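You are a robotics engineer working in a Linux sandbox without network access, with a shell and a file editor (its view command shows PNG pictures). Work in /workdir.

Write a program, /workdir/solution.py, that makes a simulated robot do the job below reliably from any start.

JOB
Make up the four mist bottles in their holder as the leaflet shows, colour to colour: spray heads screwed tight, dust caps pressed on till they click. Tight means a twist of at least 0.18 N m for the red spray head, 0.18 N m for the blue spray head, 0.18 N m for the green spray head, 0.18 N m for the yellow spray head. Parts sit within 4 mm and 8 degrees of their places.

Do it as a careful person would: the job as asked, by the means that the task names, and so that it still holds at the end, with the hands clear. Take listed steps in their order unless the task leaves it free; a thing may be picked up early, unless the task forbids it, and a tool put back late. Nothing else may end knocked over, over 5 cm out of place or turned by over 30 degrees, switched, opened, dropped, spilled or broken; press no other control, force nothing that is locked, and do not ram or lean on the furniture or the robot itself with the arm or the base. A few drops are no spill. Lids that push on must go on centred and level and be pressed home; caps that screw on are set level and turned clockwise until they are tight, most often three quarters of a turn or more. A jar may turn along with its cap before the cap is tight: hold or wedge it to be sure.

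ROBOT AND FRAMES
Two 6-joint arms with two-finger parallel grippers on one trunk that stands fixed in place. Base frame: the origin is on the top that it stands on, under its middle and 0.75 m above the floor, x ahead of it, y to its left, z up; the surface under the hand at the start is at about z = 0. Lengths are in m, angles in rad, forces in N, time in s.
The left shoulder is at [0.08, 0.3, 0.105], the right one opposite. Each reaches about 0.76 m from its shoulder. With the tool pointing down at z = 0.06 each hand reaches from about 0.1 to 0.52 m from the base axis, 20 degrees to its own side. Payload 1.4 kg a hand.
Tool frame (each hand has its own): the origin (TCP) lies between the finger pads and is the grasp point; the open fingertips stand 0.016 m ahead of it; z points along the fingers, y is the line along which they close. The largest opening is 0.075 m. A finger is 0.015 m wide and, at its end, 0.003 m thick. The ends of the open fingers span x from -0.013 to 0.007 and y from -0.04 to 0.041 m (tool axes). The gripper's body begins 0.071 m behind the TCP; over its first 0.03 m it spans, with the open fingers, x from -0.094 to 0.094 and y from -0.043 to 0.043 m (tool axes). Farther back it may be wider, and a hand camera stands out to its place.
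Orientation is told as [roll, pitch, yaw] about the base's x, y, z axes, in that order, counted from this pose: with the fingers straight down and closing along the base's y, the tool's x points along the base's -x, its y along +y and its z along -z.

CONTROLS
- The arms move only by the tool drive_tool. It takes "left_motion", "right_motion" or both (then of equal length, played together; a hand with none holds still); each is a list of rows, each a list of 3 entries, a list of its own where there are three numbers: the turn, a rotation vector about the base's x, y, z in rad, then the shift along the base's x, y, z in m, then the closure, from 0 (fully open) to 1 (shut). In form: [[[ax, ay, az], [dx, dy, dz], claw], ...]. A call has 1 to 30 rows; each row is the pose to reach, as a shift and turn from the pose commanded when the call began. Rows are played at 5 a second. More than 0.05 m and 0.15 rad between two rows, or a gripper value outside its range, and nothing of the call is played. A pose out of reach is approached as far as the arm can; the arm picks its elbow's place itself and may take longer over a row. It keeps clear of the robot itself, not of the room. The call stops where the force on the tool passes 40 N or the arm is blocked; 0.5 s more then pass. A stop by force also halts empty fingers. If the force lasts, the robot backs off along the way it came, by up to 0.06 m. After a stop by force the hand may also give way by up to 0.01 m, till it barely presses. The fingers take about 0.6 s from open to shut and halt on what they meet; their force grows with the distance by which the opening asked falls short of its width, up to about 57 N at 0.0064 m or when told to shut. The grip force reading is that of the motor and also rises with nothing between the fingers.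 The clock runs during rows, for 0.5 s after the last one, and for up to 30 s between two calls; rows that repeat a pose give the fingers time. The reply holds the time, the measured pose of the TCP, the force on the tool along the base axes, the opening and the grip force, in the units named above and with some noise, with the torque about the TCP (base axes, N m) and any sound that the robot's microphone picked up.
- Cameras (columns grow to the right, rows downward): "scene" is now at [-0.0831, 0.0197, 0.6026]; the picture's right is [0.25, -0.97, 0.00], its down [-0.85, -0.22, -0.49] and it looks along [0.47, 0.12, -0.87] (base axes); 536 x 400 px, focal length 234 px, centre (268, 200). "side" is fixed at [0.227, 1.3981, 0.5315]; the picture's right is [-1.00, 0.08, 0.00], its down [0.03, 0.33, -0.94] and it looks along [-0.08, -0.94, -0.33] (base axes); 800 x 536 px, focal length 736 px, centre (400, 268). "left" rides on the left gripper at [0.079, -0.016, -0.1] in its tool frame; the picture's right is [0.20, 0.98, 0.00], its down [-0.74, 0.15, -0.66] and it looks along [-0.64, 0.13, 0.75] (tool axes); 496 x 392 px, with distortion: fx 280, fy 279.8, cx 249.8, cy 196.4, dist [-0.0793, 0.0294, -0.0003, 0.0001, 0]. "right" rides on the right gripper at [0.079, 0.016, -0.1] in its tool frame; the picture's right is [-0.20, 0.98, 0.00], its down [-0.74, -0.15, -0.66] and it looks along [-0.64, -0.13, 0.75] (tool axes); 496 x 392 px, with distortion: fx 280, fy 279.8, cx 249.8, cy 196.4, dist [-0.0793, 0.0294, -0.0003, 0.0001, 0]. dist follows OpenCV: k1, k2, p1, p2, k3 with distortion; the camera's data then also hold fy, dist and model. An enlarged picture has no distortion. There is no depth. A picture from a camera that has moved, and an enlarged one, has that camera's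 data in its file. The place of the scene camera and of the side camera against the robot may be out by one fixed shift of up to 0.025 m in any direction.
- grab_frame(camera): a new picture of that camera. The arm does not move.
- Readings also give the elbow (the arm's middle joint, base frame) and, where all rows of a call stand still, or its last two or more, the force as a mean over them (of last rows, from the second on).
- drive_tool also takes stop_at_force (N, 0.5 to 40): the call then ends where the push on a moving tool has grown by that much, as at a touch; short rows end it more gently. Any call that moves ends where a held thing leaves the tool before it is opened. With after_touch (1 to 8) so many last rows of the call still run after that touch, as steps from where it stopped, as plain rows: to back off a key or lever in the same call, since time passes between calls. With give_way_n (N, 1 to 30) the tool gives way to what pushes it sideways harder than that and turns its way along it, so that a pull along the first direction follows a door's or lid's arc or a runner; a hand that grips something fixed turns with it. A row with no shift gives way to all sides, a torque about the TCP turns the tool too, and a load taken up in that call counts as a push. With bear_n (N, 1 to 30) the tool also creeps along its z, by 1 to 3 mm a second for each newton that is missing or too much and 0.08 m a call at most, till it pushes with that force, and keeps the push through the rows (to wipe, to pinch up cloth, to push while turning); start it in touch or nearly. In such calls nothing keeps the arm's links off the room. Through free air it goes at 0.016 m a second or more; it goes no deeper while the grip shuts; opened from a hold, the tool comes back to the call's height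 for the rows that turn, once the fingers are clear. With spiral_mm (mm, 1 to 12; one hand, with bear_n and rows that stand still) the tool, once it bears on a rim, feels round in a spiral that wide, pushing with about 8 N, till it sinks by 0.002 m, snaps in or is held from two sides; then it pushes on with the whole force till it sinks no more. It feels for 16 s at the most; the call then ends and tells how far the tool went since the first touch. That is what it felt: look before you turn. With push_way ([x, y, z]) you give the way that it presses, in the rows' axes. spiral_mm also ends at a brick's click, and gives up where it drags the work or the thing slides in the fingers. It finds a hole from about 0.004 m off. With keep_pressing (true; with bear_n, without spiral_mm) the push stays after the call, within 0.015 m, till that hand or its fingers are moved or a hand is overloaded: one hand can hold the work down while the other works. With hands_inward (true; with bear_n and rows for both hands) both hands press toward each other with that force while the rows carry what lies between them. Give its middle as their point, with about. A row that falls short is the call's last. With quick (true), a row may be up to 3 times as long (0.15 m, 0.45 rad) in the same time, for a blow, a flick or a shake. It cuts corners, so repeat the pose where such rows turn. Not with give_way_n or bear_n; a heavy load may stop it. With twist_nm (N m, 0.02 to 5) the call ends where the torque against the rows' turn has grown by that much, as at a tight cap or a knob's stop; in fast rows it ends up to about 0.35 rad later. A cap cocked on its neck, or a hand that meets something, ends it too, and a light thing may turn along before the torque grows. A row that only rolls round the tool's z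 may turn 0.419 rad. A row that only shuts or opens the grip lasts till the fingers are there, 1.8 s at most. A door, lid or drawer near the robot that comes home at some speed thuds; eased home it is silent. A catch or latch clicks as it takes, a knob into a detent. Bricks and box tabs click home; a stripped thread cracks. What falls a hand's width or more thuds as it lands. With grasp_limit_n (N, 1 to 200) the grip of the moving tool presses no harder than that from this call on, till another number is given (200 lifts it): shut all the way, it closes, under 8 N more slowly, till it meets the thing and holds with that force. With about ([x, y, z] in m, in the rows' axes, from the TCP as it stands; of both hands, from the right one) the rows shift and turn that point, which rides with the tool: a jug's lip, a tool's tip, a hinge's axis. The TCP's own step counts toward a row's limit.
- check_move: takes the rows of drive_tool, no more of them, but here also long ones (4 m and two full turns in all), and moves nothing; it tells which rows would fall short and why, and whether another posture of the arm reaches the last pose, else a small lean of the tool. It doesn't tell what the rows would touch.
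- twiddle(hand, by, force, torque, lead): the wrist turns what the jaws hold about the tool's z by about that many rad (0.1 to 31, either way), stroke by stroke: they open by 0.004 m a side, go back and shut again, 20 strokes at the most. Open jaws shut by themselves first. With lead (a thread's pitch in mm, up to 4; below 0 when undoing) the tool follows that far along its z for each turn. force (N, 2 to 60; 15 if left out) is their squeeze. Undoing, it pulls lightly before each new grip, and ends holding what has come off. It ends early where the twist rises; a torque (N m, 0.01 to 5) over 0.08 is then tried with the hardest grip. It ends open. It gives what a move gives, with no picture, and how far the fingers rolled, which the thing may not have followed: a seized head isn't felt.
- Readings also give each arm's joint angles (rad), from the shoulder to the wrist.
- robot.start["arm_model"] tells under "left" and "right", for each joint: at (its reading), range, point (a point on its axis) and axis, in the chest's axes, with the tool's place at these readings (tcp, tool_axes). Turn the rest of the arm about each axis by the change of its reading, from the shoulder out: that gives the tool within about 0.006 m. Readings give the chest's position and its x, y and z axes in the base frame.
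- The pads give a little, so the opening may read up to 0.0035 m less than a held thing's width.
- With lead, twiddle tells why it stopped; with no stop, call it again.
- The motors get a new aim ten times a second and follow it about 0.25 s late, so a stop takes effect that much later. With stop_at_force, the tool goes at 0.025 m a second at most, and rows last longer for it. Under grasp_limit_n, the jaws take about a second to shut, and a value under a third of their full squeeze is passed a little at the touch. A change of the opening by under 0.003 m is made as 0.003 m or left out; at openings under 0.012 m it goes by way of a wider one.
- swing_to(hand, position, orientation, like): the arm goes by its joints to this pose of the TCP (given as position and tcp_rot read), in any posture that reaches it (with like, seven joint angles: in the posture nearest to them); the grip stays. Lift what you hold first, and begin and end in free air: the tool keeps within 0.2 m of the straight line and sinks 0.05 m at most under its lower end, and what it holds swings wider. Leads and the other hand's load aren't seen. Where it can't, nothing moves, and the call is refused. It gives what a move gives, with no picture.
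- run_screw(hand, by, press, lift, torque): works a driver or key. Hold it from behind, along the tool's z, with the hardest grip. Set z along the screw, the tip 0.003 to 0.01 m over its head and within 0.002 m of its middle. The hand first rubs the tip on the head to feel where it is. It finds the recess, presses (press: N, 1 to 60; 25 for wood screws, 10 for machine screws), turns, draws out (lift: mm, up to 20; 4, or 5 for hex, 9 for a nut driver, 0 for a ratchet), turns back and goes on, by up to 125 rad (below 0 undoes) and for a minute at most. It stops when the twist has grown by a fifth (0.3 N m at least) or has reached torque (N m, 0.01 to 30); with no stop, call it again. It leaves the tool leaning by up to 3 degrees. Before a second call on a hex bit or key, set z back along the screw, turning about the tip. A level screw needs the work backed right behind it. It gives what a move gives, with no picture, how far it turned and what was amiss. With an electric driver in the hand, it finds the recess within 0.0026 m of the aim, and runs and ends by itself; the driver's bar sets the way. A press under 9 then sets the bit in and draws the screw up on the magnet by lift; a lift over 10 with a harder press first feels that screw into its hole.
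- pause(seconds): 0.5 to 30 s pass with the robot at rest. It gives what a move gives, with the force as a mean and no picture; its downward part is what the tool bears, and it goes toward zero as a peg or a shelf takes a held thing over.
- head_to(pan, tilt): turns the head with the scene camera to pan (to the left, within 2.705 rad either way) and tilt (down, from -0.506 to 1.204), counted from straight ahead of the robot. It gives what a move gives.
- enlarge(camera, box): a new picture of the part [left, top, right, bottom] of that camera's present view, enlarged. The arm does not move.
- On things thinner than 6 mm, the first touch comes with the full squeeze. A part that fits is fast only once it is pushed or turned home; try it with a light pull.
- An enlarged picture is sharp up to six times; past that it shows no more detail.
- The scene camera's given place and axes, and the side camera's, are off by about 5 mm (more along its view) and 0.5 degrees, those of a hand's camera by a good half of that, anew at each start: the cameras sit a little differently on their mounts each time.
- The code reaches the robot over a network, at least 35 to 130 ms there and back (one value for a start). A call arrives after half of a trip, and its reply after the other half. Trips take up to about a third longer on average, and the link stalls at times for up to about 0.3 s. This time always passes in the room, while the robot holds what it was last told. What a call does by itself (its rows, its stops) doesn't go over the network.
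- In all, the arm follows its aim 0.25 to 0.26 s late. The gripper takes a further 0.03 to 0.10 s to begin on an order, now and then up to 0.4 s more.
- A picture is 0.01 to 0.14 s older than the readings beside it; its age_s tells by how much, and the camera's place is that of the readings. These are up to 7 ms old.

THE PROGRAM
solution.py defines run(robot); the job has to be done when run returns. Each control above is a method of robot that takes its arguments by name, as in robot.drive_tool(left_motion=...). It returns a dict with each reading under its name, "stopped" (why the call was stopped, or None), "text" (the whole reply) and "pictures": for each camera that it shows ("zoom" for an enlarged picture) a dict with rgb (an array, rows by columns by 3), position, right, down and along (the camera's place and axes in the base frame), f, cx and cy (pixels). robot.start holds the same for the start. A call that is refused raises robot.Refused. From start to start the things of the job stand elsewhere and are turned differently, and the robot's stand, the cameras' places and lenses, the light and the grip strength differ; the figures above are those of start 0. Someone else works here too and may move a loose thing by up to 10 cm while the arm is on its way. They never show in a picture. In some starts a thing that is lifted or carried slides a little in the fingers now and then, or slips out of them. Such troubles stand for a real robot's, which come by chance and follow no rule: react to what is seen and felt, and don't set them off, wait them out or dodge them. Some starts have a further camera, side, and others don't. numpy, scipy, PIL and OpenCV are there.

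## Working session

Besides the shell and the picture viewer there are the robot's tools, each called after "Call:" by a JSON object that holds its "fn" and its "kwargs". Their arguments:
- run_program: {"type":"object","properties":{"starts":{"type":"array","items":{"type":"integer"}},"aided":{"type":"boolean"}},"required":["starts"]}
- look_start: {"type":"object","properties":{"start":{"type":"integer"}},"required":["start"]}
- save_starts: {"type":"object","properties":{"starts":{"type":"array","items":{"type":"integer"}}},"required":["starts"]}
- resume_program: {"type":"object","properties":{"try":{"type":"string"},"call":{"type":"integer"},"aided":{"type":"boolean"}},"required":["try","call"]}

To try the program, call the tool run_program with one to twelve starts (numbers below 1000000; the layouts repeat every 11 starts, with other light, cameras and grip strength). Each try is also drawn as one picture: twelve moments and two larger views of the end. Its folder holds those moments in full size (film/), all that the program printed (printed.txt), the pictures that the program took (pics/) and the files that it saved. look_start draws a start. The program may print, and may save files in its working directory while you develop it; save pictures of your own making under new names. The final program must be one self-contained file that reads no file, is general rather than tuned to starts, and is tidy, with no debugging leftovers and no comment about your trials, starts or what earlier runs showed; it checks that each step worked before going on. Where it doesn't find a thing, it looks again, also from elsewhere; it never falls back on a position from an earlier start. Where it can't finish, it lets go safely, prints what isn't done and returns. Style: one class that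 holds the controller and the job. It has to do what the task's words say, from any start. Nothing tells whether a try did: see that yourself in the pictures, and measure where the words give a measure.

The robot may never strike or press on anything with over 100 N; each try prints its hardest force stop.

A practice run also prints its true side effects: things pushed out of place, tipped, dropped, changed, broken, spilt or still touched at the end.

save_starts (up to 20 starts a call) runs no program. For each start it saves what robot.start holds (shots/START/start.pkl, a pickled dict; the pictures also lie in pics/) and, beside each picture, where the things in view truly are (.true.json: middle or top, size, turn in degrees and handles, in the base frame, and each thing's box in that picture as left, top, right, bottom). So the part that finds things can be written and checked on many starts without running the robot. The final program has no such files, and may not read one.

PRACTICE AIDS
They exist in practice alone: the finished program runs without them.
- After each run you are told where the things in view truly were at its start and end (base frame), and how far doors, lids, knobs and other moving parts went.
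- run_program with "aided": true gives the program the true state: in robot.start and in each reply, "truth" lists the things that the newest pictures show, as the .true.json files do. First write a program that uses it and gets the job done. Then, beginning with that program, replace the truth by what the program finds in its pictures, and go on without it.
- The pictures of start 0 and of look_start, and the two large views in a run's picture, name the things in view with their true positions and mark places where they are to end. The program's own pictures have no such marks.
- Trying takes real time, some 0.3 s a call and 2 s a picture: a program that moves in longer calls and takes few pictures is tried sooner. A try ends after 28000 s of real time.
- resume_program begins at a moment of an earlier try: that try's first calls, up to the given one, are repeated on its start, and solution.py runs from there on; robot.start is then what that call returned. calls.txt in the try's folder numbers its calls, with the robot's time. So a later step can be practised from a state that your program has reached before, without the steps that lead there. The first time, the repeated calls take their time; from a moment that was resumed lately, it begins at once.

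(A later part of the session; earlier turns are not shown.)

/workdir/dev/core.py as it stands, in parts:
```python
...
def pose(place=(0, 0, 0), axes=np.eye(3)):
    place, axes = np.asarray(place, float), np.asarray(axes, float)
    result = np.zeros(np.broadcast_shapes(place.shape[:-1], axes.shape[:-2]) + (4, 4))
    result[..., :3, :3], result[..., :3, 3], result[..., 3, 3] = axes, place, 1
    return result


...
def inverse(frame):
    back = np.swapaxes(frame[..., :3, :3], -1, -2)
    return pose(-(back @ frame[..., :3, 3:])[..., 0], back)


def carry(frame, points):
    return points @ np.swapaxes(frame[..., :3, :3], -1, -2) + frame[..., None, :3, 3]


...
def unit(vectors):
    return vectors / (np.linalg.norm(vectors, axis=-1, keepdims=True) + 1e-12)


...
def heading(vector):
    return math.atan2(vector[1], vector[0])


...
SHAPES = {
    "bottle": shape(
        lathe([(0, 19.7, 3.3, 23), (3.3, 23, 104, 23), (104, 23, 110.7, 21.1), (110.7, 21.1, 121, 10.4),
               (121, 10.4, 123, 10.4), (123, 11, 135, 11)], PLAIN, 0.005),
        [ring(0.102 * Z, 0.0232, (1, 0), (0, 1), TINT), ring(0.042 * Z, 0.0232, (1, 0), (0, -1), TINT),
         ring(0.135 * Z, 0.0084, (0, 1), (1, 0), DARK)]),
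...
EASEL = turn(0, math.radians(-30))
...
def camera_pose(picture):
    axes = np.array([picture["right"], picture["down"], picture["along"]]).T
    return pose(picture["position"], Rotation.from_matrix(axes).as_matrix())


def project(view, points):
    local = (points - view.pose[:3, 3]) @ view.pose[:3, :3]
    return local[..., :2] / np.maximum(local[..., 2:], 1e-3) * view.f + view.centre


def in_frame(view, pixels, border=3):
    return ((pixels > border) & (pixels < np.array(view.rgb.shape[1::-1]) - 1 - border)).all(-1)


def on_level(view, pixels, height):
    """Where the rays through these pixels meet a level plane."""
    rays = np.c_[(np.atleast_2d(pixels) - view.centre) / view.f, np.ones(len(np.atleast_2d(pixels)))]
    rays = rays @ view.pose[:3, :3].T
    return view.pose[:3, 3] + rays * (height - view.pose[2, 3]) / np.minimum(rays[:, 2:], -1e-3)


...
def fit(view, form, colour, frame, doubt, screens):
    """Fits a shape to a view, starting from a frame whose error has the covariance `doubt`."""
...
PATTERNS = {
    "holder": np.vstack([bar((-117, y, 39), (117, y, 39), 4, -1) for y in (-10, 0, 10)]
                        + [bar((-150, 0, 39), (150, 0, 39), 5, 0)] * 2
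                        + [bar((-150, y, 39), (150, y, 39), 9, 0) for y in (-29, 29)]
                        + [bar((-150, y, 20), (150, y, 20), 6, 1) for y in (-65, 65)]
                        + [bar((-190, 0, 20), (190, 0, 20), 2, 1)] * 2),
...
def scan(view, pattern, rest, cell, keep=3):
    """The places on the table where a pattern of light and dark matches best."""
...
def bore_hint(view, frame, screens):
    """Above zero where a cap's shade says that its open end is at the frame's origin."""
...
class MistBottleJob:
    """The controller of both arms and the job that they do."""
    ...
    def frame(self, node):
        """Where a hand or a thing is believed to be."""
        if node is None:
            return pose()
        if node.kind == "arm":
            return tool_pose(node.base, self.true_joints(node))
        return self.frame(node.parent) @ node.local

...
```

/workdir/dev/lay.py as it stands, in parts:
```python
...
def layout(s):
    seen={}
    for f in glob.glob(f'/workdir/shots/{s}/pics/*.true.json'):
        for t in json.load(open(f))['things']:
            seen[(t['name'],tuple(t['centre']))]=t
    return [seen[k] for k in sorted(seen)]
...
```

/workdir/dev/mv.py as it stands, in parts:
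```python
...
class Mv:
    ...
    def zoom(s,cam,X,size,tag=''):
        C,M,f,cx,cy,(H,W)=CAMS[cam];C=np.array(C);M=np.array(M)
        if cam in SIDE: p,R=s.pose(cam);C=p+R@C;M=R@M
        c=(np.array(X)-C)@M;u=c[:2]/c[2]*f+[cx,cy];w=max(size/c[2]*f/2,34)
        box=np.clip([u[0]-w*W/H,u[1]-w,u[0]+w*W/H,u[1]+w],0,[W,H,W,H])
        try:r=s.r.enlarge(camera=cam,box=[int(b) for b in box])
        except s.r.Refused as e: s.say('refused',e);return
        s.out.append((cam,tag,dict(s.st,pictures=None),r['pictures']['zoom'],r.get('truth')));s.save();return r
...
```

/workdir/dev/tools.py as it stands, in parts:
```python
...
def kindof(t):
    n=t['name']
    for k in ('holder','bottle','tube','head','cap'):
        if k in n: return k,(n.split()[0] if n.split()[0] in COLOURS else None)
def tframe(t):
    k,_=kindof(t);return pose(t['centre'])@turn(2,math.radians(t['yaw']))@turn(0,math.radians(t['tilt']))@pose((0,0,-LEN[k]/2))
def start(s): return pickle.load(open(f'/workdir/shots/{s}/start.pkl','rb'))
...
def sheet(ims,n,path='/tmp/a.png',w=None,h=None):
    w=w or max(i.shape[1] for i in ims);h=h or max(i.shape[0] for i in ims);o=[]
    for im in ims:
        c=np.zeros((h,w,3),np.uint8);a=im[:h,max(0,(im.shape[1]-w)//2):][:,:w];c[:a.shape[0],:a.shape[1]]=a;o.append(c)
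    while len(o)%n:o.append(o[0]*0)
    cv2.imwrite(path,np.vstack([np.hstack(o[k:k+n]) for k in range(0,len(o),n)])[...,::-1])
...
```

View /tmp/a.png

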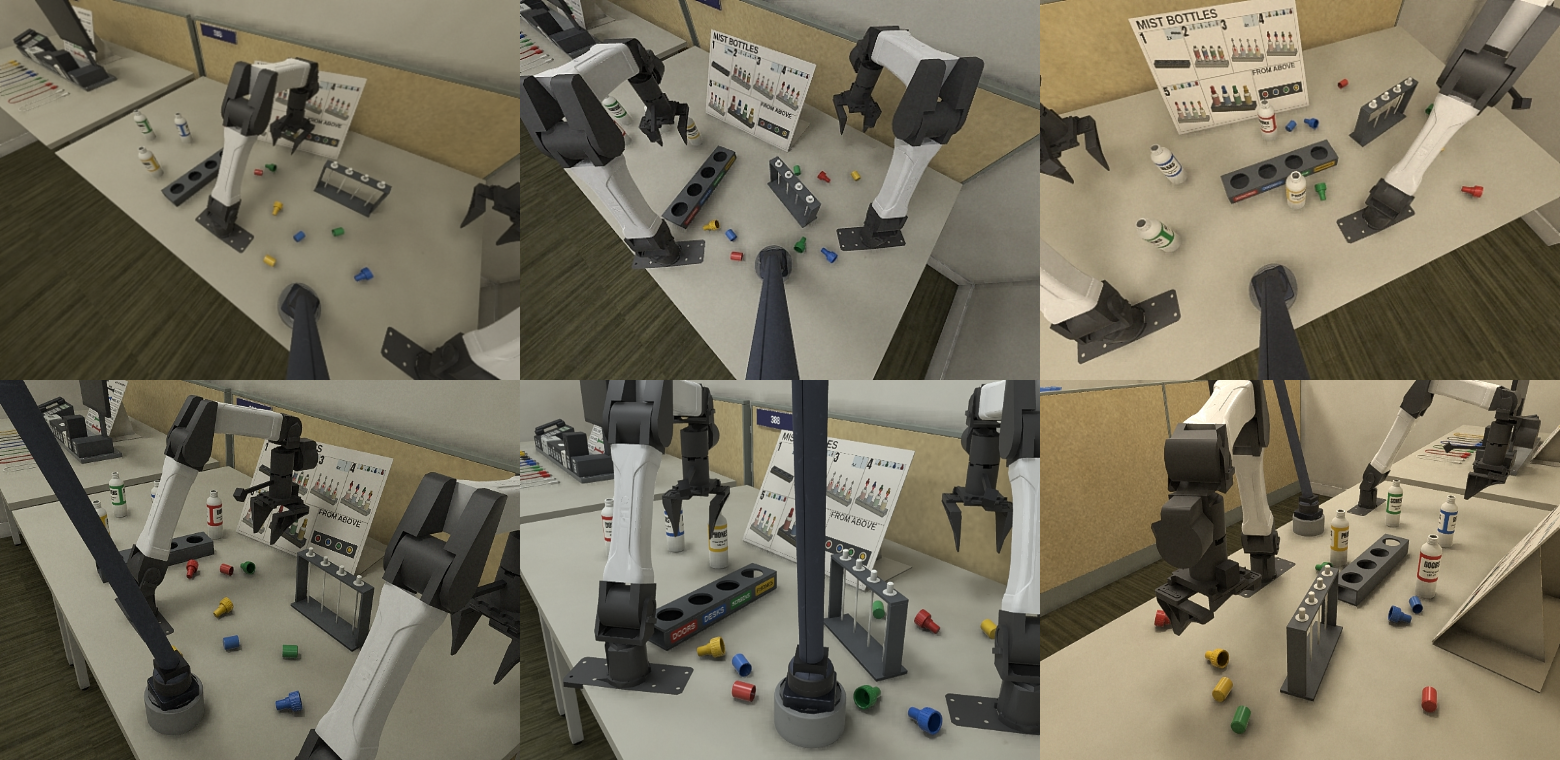

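```bash
cd /workdir/dev; python - <<'E'
from tools import *
from lay import layout
def V(s):
    st=start(s);job=MistBottleJob(NS(start=st));v=job.lenses['scene'];m,f=scan(v,PATTERNS['leaflet'],EASEL,.012)[0];return v,inverse(f@inverse(EASEL)),m,f
k=np.array([536/520,400/380])
for s,pts in((10,[((962-520,184),0),((935-520,255),0),((885-520,378),0),((932-520,262),-.75),((965-520,290),-.75),((925-520,375),-.75),((632-520,240),0),((740-520,378),0)]),(8,[((1400-1040,28),0),((1555-1040,168),0),((1330-1040,300),0),((1555-1040,240),-.75)]),(9,[((55,150),0),((195,75),0),((330,378),0),((487,215),0)])):
    v,I,m,f=V(s);print(s,round(m,2),f[:3,3],np.degrees(heading(f[:3,0])))
    for p,z in pts: w=on_level(v,np.array(p)*k,z);print('   ',p,z,w[0],carry(I,w)[0])
ims=[]
for s in (44,45,46,49):
    d=f'/workdir/runs/023_start{s}/pics';L=layout(s%11)
    for f in sorted(glob.glob(d+'/*zoom.png')):
        j=json.load(open(f[:-4]+'.json'));rgb=cv2.imread(f)[...,::-1]
        v=NS(rgb=rgb.astype(np.float32),pose=camera_pose(j),f=j['f'],centre=np.array([j['cx'],j['cy']])-.5,layers={},grain=np.array([6,5,2.2]))
        v.rgb*=np.array([1,1,1.05],np.float32)
        for t in L:
            if 'cap' in t['name']:
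                T=tframe(t);e=v.pose[:3,3]-t['centre'];sc=v.f/np.linalg.norm(e);fa=-unit(e)@T[:3,2]
                if sc>1000 and abs(fa)>.15 and in_frame(v,project(v,np.array(t['centre'])),50) and len(ims)<60:
                    r=fit(v,SHAPES['cap'],kindof(t)[1],T,np.diag(np.square([.012]*3+[.02]*3)),np.zeros((0,34,4)))
                    if r and r.quality>.8:
                        c=project(v,r.frame[:3,3]+.015*r.frame[:3,2]);M=np.array([[1,0,0],[0,1,0.]])*(2900/sc);M[:,2]=65-c*2900/sc
                        im=cv2.warpAffine(np.ascontiguousarray(rgb),M,(130,130),flags=cv2.INTER_CUBIC);h=bore_hint(v,r.frame,np.zeros((0,34,4)))
                        cv2.putText(im,f'{fa:.2f} {h:.2f}',(2,12),0,.42,(0,0,0) if h>0 else (255,0,0));ims.append(im)
sheet(ims,12)
E
```

```text
10 0.88 [0.552 0.084 0.   ] -126.81818181818184
    (442, 184) 0 [ 0.22  -0.682  0.   ] [ 0.812  0.193 -0.   ]
    (415, 255) 0 [-0.011 -0.471  0.   ] [ 0.782 -0.118 -0.   ]
    (365, 378) 0 [-0.266 -0.231  0.   ] [ 0.742 -0.466 -0.   ]
    (412, 262) -0.75 [ 0.035 -1.01  -0.75 ] [ 1.185  0.242 -0.75 ]
    (445, 290) -0.75 [-0.14  -1.135 -0.75 ] [ 1.391  0.176 -0.75 ]
    (405, 375) -0.75 [-0.501 -0.719 -0.75 ] [ 1.274 -0.362 -0.75 ]
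    (112, 240) 0 [0.109 0.43  0.   ] [-0.011 -0.561  0.   ]
    (220, 378) 0 [-0.239  0.097  0.   ] [ 0.464 -0.64  -0.   ]
8 0.86 [ 0.54 -0.12  0.  ] -98.18181818181819
    (360, 28) 0 [ 0.794 -0.899  0.   ] [ 0.735  0.363 -0.   ]
    (515, 168) 0 [-0.012 -0.873  0.   ] [ 0.824 -0.439 -0.   ]
    (290, 300) 0 [-0.067 -0.114  0.   ] [ 0.081 -0.602 -0.   ]
    (515, 240) -0.75 [-0.269 -1.5   -0.75 ] [ 1.481 -0.604 -0.75 ]
9 0.58 [0.372 0.072 0.   ] -94.09090909090908
    (55, 150) 0 [-0.07  1.18  0.  ] [-1.074 -0.52   0.   ]
    (195, 75) 0 [0.807 1.213 0.   ] [-1.17   0.353  0.   ]
    (330, 378) 0 [-0.064 -0.124  0.   ] [ 0.227 -0.421 -0.   ]
    (487, 215) 0 [ 0.644 -0.394  0.   ] [0.445 0.304 0.   ]
```

View /tmp/a.png

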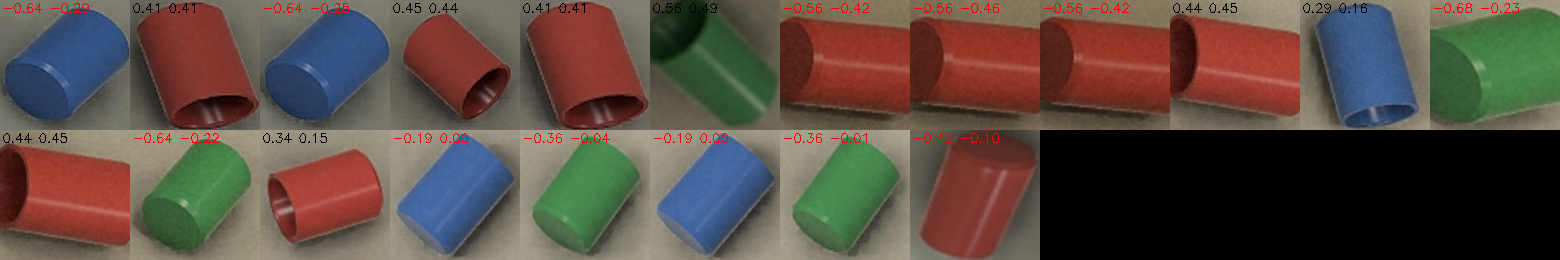

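```bash
cd /workdir; ls; wc -l src/*.py; cat src/a_head.py src/a2_const.py
```

```text
dev
kin0.py
mont.py
pics
runs
shots
show_layouts.py
solution.py
src
start0
   67 src/a2_const.py
  258 src/a_head.py
   90 src/b2_plan.py
  329 src/b_vision.py
  148 src/c_est.py
  206 src/d_see.py
  158 src/e_plan.py
   84 src/f_move.py
   77 src/g_job.py
    4 src/y_run.py
  137 src/z_log.py
 1558 total
"""Makes up four mist bottles in their holder: bottles, dip tubes, spray heads, dust caps.

One Kalman filter holds the errors of both arms and of the cameras together with the pose of
every thing.  It is fed by fitting the outlines of the things to enlarged pictures.  Grips and
paths are chosen with the arms' own kinematics and a model of what stands on the table.
Poses are 4 x 4 matrices; a round part has its z along its axis, from its foot or open end up.
"""
import functools
import itertools
import math
from types import SimpleNamespace as Record

import cv2
import numpy as np
from scipy.sparse.csgraph import dijkstra
from scipy.spatial import ConvexHull
from scipy.spatial.transform import Rotation

X, Y, Z = np.eye(3)


# ---------------------------------------------------------------- poses

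def pose(place=(0, 0, 0), axes=np.eye(3)):
    place, axes = np.asarray(place, float), np.asarray(axes, float)
    result = np.zeros(np.broadcast_shapes(place.shape[:-1], axes.shape[:-2]) + (4, 4))
    result[..., :3, :3], result[..., :3, 3], result[..., 3, 3] = axes, place, 1
    return result


def turn(axis, angle):
    """Rotation about the x (0), y (1) or z (2) axis by one angle or many."""
    result = pose(np.zeros(np.shape(angle) + (3,)))
    i, j = (axis + 1) % 3, (axis + 2) % 3
    result[..., i, i] = result[..., j, j] = np.cos(angle)
    result[..., j, i], result[..., i, j] = np.sin(angle), -np.sin(angle)
    return result


def inverse(frame):
    back = np.swapaxes(frame[..., :3, :3], -1, -2)
    return pose(-(back @ frame[..., :3, 3:])[..., 0], back)


def carry(frame, points):
    return points @ np.swapaxes(frame[..., :3, :3], -1, -2) + frame[..., None, :3, 3]


def nudged(frame, step):
    """The frame shifted by step[:3] and turned about its own origin by step[3:]."""
    return pose(frame[:3, 3] + step[:3], Rotation.from_rotvec(step[3:]).as_matrix() @ frame[:3, :3])


def between(start, end):
    """The step that nudges start into end."""
    spin = Rotation.from_matrix(end[:3, :3] @ start[:3, :3].T).as_rotvec()
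    return np.r_[end[:3, 3] - start[:3, 3], spin]


def unit(vectors):
    return vectors / (np.linalg.norm(vectors, axis=-1, keepdims=True) + 1e-12)


def lever(arm):
    """Maps a small shift and turn at one point to that at a point `arm` away."""
    result = np.eye(6)
    result[:3, 3:] = np.cross(arm, np.eye(3))
    return result


def twice(axes):
    return np.kron(np.eye(2), axes)


def heading(vector):
    return math.atan2(vector[1], vector[0])


def angle_between(a, b):
    return math.acos(np.clip(unit(a) @ unit(b), -1, 1))


# ---------------------------------------------------------------- the arms

DOWN = turn(1, math.pi)
AXES = (2, 1, 1, 1, 0, 2)
LINKS = pose([(0, 0, 0), (0.02, 0, 0), (0, 0, 0.264), (-0.06, 0, 0.245), (0, 0, 0.074), (0, 0, 0)])
TOOL = pose((0.044, 0, 0.1663))
UPPER_ARM, FOREARM, FOREARM_BEND = 0.264, math.hypot(0.06, 0.245), math.atan2(0.06, 0.245)
LOWEST = np.array([-2.58, -1.536, 0.035, -1.536, -1.536, -2.06])
HIGHEST = np.array([2.58, 2.06, 3.054, 1.536, 1.536, 2.06])
STIFFNESS = np.array([80, 80, 80, 10, 10, 10])
MASSES = ((1, 1.5, (0, 0, 0.132)), (2, 1.0, (-0.03, 0, 0.122)), (3, 0.45, (0, 0, 0.037)),
          (3, 0.35, (0, 0, 0.074)), (5, 0.7, (0.005, 0, 0.07)))
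CAMERA_MOUNTS = {"left": nudged(pose(), np.array([0.0786, -0.0163, -0.0996, -0.5995, -0.4882, 1.3039])),
                 "right": nudged(pose(), np.array([0.0786, 0.0163, -0.0996, -0.5154, -0.6323, 1.6898]))}


def link_frames(base, joints):
    """Frames of the six links and of the tool, for one set of joint angles or many."""
    joints = np.asarray(joints, float)
    frames = [pose(base)]
    for index, axis in enumerate(AXES):
        frames.append(frames[-1] @ LINKS[index] @ turn(axis, joints[..., index]))
    return np.stack(frames[1:] + [frames[-1] @ TOOL], axis=-3)


def tool_pose(base, joints):
    return link_frames(base, joints)[..., 6, :, :]


def solve_joints(base, tool):
    """Elbow-up joint angles for tool poses; not a number where the arm is too short."""
    x, y, z = np.moveaxis((tool @ inverse(TOOL))[..., :3, 3] - base, -1, 0)
    swing = np.arctan2(y, x)
    wrist = turn(2, -swing) @ tool
    pitch = (np.arctan2(wrist[..., 0, 2], wrist[..., 2, 2]) + math.pi / 2) % math.tau - math.pi / 2
    out, up = np.hypot(x, y) - 0.02 - 0.074 * np.sin(pitch), z - 0.074 * np.cos(pitch)
    cosine = (out ** 2 + up ** 2 - UPPER_ARM ** 2 - FOREARM ** 2) / (2 * UPPER_ARM * FOREARM)
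    bend = np.arccos(np.where(abs(cosine) <= 1, cosine, np.nan))
    shoulder = np.arctan2(out, up) - np.arctan2(FOREARM * np.sin(bend), UPPER_ARM + FOREARM * cosine)
    elbow = bend + FOREARM_BEND
    return np.stack([swing, shoulder, elbow, pitch - shoulder - elbow,
                     np.arcsin(np.clip(-wrist[..., 1, 2], -1, 1)),
                     np.arctan2(wrist[..., 1, 0], wrist[..., 1, 1])], axis=-1)


def joint_room(joints):
    """Angle left to the nearest joint limit, a stretched elbow or a wrist over the arm's base."""
    shoulder, elbow, pitch = np.moveaxis(np.cumsum(joints[..., 1:4], axis=-1), -1, 0)
    out = 0.02 + UPPER_ARM * np.sin(shoulder) + FOREARM * np.sin(elbow - FOREARM_BEND)
    room = np.minimum(joints - LOWEST, HIGHEST - joints).min(axis=-1)
    room = np.minimum(room, (joints[..., 2] - FOREARM_BEND - 0.25) / 2)
    return np.nan_to_num(np.minimum(room, (out + 0.074 * np.sin(pitch) - 0.055) * 5), nan=-1)


def joint_axes(frames):
    return np.stack([frames[..., index, :3, axis] for index, axis in enumerate(AXES)], axis=-2)


def jacobian(frames, point):
    axes = joint_axes(frames)
    return np.hstack([np.cross(axes, point - frames[:6, :3, 3]), axes]).T


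def weight_torques(frames):
    axes, torques = joint_axes(frames), np.zeros(frames.shape[:-3] + (6,))
    for link, mass, centre in MASSES:
        reach = carry(frames[..., link, :, :], np.array([centre])) - frames[..., :link + 1, :3, 3]
        torques[..., :link + 1] += (np.cross(reach, -9.81 * mass * Z) * axes[..., :link + 1, :]).sum(-1)
    return torques


# ---------------------------------------------------------------- shapes

TINT, DARK, PLAIN = range(3)    # inside an edge: the thing's colour, darker, or just different
FACETS = 32
AROUND = np.c_[turn(2, np.arange(FACETS) * math.tau / FACETS)[:, :3, 0]]


def spaced(a, b, step):
    count = max(1, round(np.linalg.norm(b - a) / step))
    return a + np.outer((np.arange(count) + 0.5) / count, b - a)


def edge_rows(points, along, face, other_face, outward, tone, marked):
    columns = [np.broadcast_to(column, points.shape) for column in (points, along, face, other_face, outward)]
    return np.hstack(columns + [np.tile([tone, marked], (len(points), 1))])


def solid(corners, tone=None, step=0.01, taper=np.nan):
    """A convex piece: its planes, bounds, skin points and edges.  Only round ones have a taper."""
    corners = np.asarray(corners, float)
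    hull = ConvexHull(corners)
    edges, skin = [np.zeros((0, 17))], [corners]
    for face, (triangle, neighbours) in enumerate(zip(hull.simplices, hull.neighbors)):
        for index, other in enumerate(neighbours):
            a, b = corners[np.delete(triangle, index)]
            normals = hull.equations[[face, other], :3]
            if tone is not None and face < other and normals[0] @ normals[1] < 0.9999:
                edges.append(edge_rows(spaced(a, b, step), unit(b - a), *normals, unit(normals.sum(0)), tone, 0))
        a, b, c = corners[triangle]
        count = math.ceil(max(np.linalg.norm([b - a, c - a, c - b], axis=1)) / step * 1.5)
        mix = np.array([(i, j) for i in range(count + 1) for j in range(count + 1 - i)]) / count
        skin.append(a + mix @ [b - a, c - a])
    skin = np.vstack(skin)
    skin = skin[np.unique(np.round(skin / step), axis=0, return_index=True)[1]]
    planes = hull.equations[np.unique(hull.equations.round(5) + 0.0, axis=0, return_index=True)[1]]
    return Record(planes=np.resize(planes, (FACETS + 2, 4)), edges=np.vstack(edges), taper=taper,
                  corners=corners, skin=np.vstack([corners, skin]) if np.isnan(taper) else skin,
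                  middle=(corners.max(0) + corners.min(0)) / 2, half=np.ptp(corners, axis=0) / 2)


def block(xs, ys, zs, tone=None, step=0.01):
    return solid(list(itertools.product(xs, ys, zs)), tone, step)


def lathe(spans, tone=None, step=0.01, centre=(0, 0, 0)):
    """Solids of revolution from spans (lower z, lower radius, upper z, upper radius) in mm."""
    return [solid(np.vstack([AROUND * r0 + z0 * Z, AROUND * r1 + z1 * Z]) / 1000 + centre, tone, step,
                  (r1 - r0) / (z1 - z0)) for z0, r0, z1, r1 in spans]


def ring(centre, radius, face, outward, tone):
    """A drawn circle on a face; face and outward are given as (radial, axial)."""
    face, outward = (radial * AROUND + axial * Z for radial, axial in (face, outward))
    return edge_rows(centre + radius * AROUND, np.cross(Z, AROUND), face, face, outward, tone, 1)


def shape(solids, marks=()):
    low = np.min([each.middle - each.half for each in solids], axis=0)
    high = np.max([each.middle + each.half for each in solids], axis=0)
    return Record(solids=solids, planes=np.array([each.planes for each in solids]),
                  edges=np.vstack([each.edges for each in solids] + list(marks)),
                  middle=(low + high) / 2, radius=np.linalg.norm(high - low) / 2,
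                  corners=np.array(list(itertools.product(*zip(low, high)))))


COLOURS = ("red", "blue", "green", "yellow")    # the holder's holes in the leaflet's order
HOLES = np.outer(np.arange(4) - 1.5, 0.078 * X)
SLOTS = np.outer(np.arange(4) - 1.5, 0.048 * X)
HOLDER_TOP, RACK_TOP = 0.039, 0.127
SHAPES = {
    "bottle": shape(
        lathe([(0, 19.7, 3.3, 23), (3.3, 23, 104, 23), (104, 23, 110.7, 21.1), (110.7, 21.1, 121, 10.4),
               (121, 10.4, 123, 10.4), (123, 11, 135, 11)], PLAIN, 0.005),
        [ring(0.102 * Z, 0.0232, (1, 0), (0, 1), TINT), ring(0.042 * Z, 0.0232, (1, 0), (0, -1), TINT),
         ring(0.135 * Z, 0.0084, (0, 1), (1, 0), DARK)]),
    "tube": shape(
        lathe([(0, 2, 104.7, 2)], PLAIN, 0.004)
        + lathe([(104.7, 3.6, 110.3, 6.3), (110.3, 6.3, 116, 6.8), (116, 10.5, 117.7, 10.5), (117.7, 4.9, 131.6, 4.9)],
                PLAIN, 0.003)),
    "head": shape(lathe([(0, 15, 16, 15), (16, 15, 17.4, 13.6), (17.4, 9.3, 25.1, 9.3), (25.1, 7.5, 43.4, 7.4)],
                        TINT, 0.0025)),
    "cap": shape(lathe([(0, 11.7, 29.3, 11.5), (29.3, 11.5, 30, 10.8)], TINT, 0.0025)),
    "holder": shape(
        [block((-0.1593, 0.1593), (-0.0363, 0.0363), (0, HOLDER_TOP), DARK)],
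        [ring(hole + HOLDER_TOP * Z, 0.0247, (0, 1), (1, 0), DARK) for hole in HOLES]),
    "rack": shape(
        [block((-0.0995, 0.0995), (-0.03, 0.03), (0, 0.005), DARK),
         block((-0.0995, 0.0995), (-0.016, 0.016), (RACK_TOP - 0.005, RACK_TOP), DARK)]
        + [block((0.0936 * end, 0.0995 * end), (-0.016, 0.016), (0, RACK_TOP), DARK) for end in (-1, 1)]),
    "leaflet": shape([block((-0.2115, 0.2115), (0, 0.002), (0, 0.303), PLAIN, 0.015)]),
}

# Sections of a finger from its tip to its root, in mm: z, x of its back edge, y of its inner and outer face.
FINGER = ((15.4, -4.8, 0, 2.8), (4.5, -14.4, 0, 4.7), (-9.8, -27.3, 0.6, 7.25), (-18.2, -35, 1.2, 10),
          (-42, -56.6, 2.7, 20.1), (-55, -94, 3, 33), (-71, -94, 3, 33))


def finger(side, gap=0.0, steps=(0.004, 0.007, 0.009, 0.012, 0.018, 0.018)):
    sections = [np.array(list(itertools.product((back, 5.9), (side * inner, side * outer), (z,)))) / 1000
                + side * gap / 2 * Y for z, back, inner, outer in FINGER]
    return [solid(np.vstack([a, b]), DARK, step) for a, b, step in zip(sections, sections[1:], steps)]


FINGERS = {side: shape(finger(side)) for side in (-1, 1)}
SHAPES["jaws"] = shape(finger(-1, 0.075, [0.003] * 4) + finger(1, 0.075, [0.003] * 4))
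PALM = shape([block((-0.094, 0.008), (-0.046, 0.046), (-0.09, -0.071), step=0.018)]
             + lathe([(-140, 32, -90, 32), (-200, 40, -140, 40)], step=0.02, centre=(-0.044, 0, 0)))
HAND_CAMERAS = {side: shape([block((0.074, 0.1), (-0.018 * side - 0.013, -0.018 * side + 0.013), (-0.122, -0.096)),
                             solid(list(itertools.product((-0.02,), (-0.008, 0.008), (-0.15, -0.13)))
                                   + list(itertools.product((0.078,), (-0.018 * side - 0.005, -0.018 * side + 0.005),
                                                            (-0.122, -0.11))), step=0.015)])
                for side in (-1, 1)}
LIMBS = ((0, shape(lathe([(-105, 50, 42, 50)], step=0.03))),
         (1, shape([block((-0.035, 0.035), (-0.042, 0.042), (-0.035, 0.3), step=0.03)])),
         (2, shape([block((-0.095, 0.02), (-0.04, 0.04), (-0.02, 0.06), step=0.03),
                    block((-0.095, -0.025), (-0.038, 0.038), (0.06, 0.28), step=0.03)])),
         (3, shape([block((-0.065, 0.04), (-0.04, 0.04), (-0.03, 0.11), step=0.03)])))
FIXTURES = ([(shape(lathe([(0, 46, 70, 46)])), pose()),
             (shape([block((-0.025, 0.025), (-0.022, 0.022), (0, 0.43))]), pose(0.05 * Z) @ turn(1, -0.29))]
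            + [(shape([block((-0.036, 0.036), (-0.1, 0.1), (0, 0.006))]), pose((0.06, y, 0))) for y in (-0.3, 0.3)])


OUT_OF_BOUNDS = shape([block((-1, 1.2), (-1.2, 1.2), (-0.2, 0), step=1),
                       block((-0.17, -0.02), (-0.07, 0.09), (0.42, 0.7), step=1)])    # the table and the head
EASEL = turn(0, math.radians(-30))
BACKDROP = shape([block((-0.2, 0.2), (0.06, 0.22), (0, 0.1), step=1),
                  block((-1.2, 1.2), (0.22, 0.3), (0, 0.45), step=1)])    # the leaflet's stand and the wall


def arm_shapes(side, gap):
    """An arm's shapes from the fingers back, as (link, shape, frame in that link)."""
    return ([(6, FINGERS[each], pose(each * gap / 2 * Y)) for each in (-1, 1)]
            + [(6, PALM, pose()), (6, HAND_CAMERAS[side], pose())]
            + [(link, form, pose()) for link, form in LIMBS[::-1]])


NAMES = {"bottle": "mist bottle", "tube": "dip tube", "head": "spray head", "cap": "dust cap",
         "holder": "bottle holder", "rack": "tube rack", "leaflet": "leaflet", "jaws": "jaws"}
DRIFT = np.array([0.002, 0.002, 0.002, 0.003, 0.003, 0.003])    # joint errors that change with the posture
SAG = (0, 0.003, 0.005, 0.005, 0.015, 0.005)    # rad of unread bending for each N m
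FIT_FLOOR = np.array([0.0002] * 3 + [0.004] * 3)    # no single fit is trusted beyond this

# The ways in which each kind of thing can rest on the table, with its coloured middle over the origin.
LYING = turn(1, math.pi / 2)
RESTS = {"bottle": (pose((-0.072, 0, 0.023)) @ LYING, pose()),
         "tube": (pose((-0.1, 0, 0.002)) @ turn(1, math.radians(85.8)),),
         "head": (pose((-0.017, 0, 0.0189)) @ turn(1, math.radians(105.8)), pose()),
         "cap": (pose((-0.015, 0, 0.0117)) @ LYING, pose()),
         "holder": (pose(),), "rack": (pose(),), "leaflet": (EASEL,)}
MIDDLES = {"bottle": 0.072, "tube": 0.1, "head": 0.018, "cap": 0.015}
FLIPS = {"cap": pose(0.03 * Z) @ turn(0, math.pi), "holder": turn(2, math.pi)}    # they look alike either way
LABEL = shape(lathe([(42, 23, 102, 23)]))
GOOD_FIT = {"head": 0.62, "cap": 0.62, "holder": 0.68, "bottle": 0.55, "rack": 0.66, "tube": 0.55, "leaflet": 0.5}


def on_table(place, yaw):
    """Standard errors of a thing that rests on the table."""
    return np.array([place, place, 0.0004, 0.008, 0.008, yaw])


def is_upright(frame):
    return abs(frame[2, 2]) > 0.7


def laid_down(kind, frame):
    """The rest pose on the table that is nearest to a frame."""
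    if kind not in MIDDLES:
        return pose(frame[:3, 3] * (1, 1, 0)) @ turn(2, heading(frame[:3, 0])) @ RESTS[kind][0]
    middle = pose((frame[:3, 3] + MIDDLES[kind] * frame[:3, 2]) * (1, 1, 0))
    if is_upright(frame) and kind != "tube":
        return middle @ (FLIPS[kind] if frame[2, 2] < 0 and kind in FLIPS else pose())
    return middle @ turn(2, heading(frame[:3, 2])) @ RESTS[kind][0]
```

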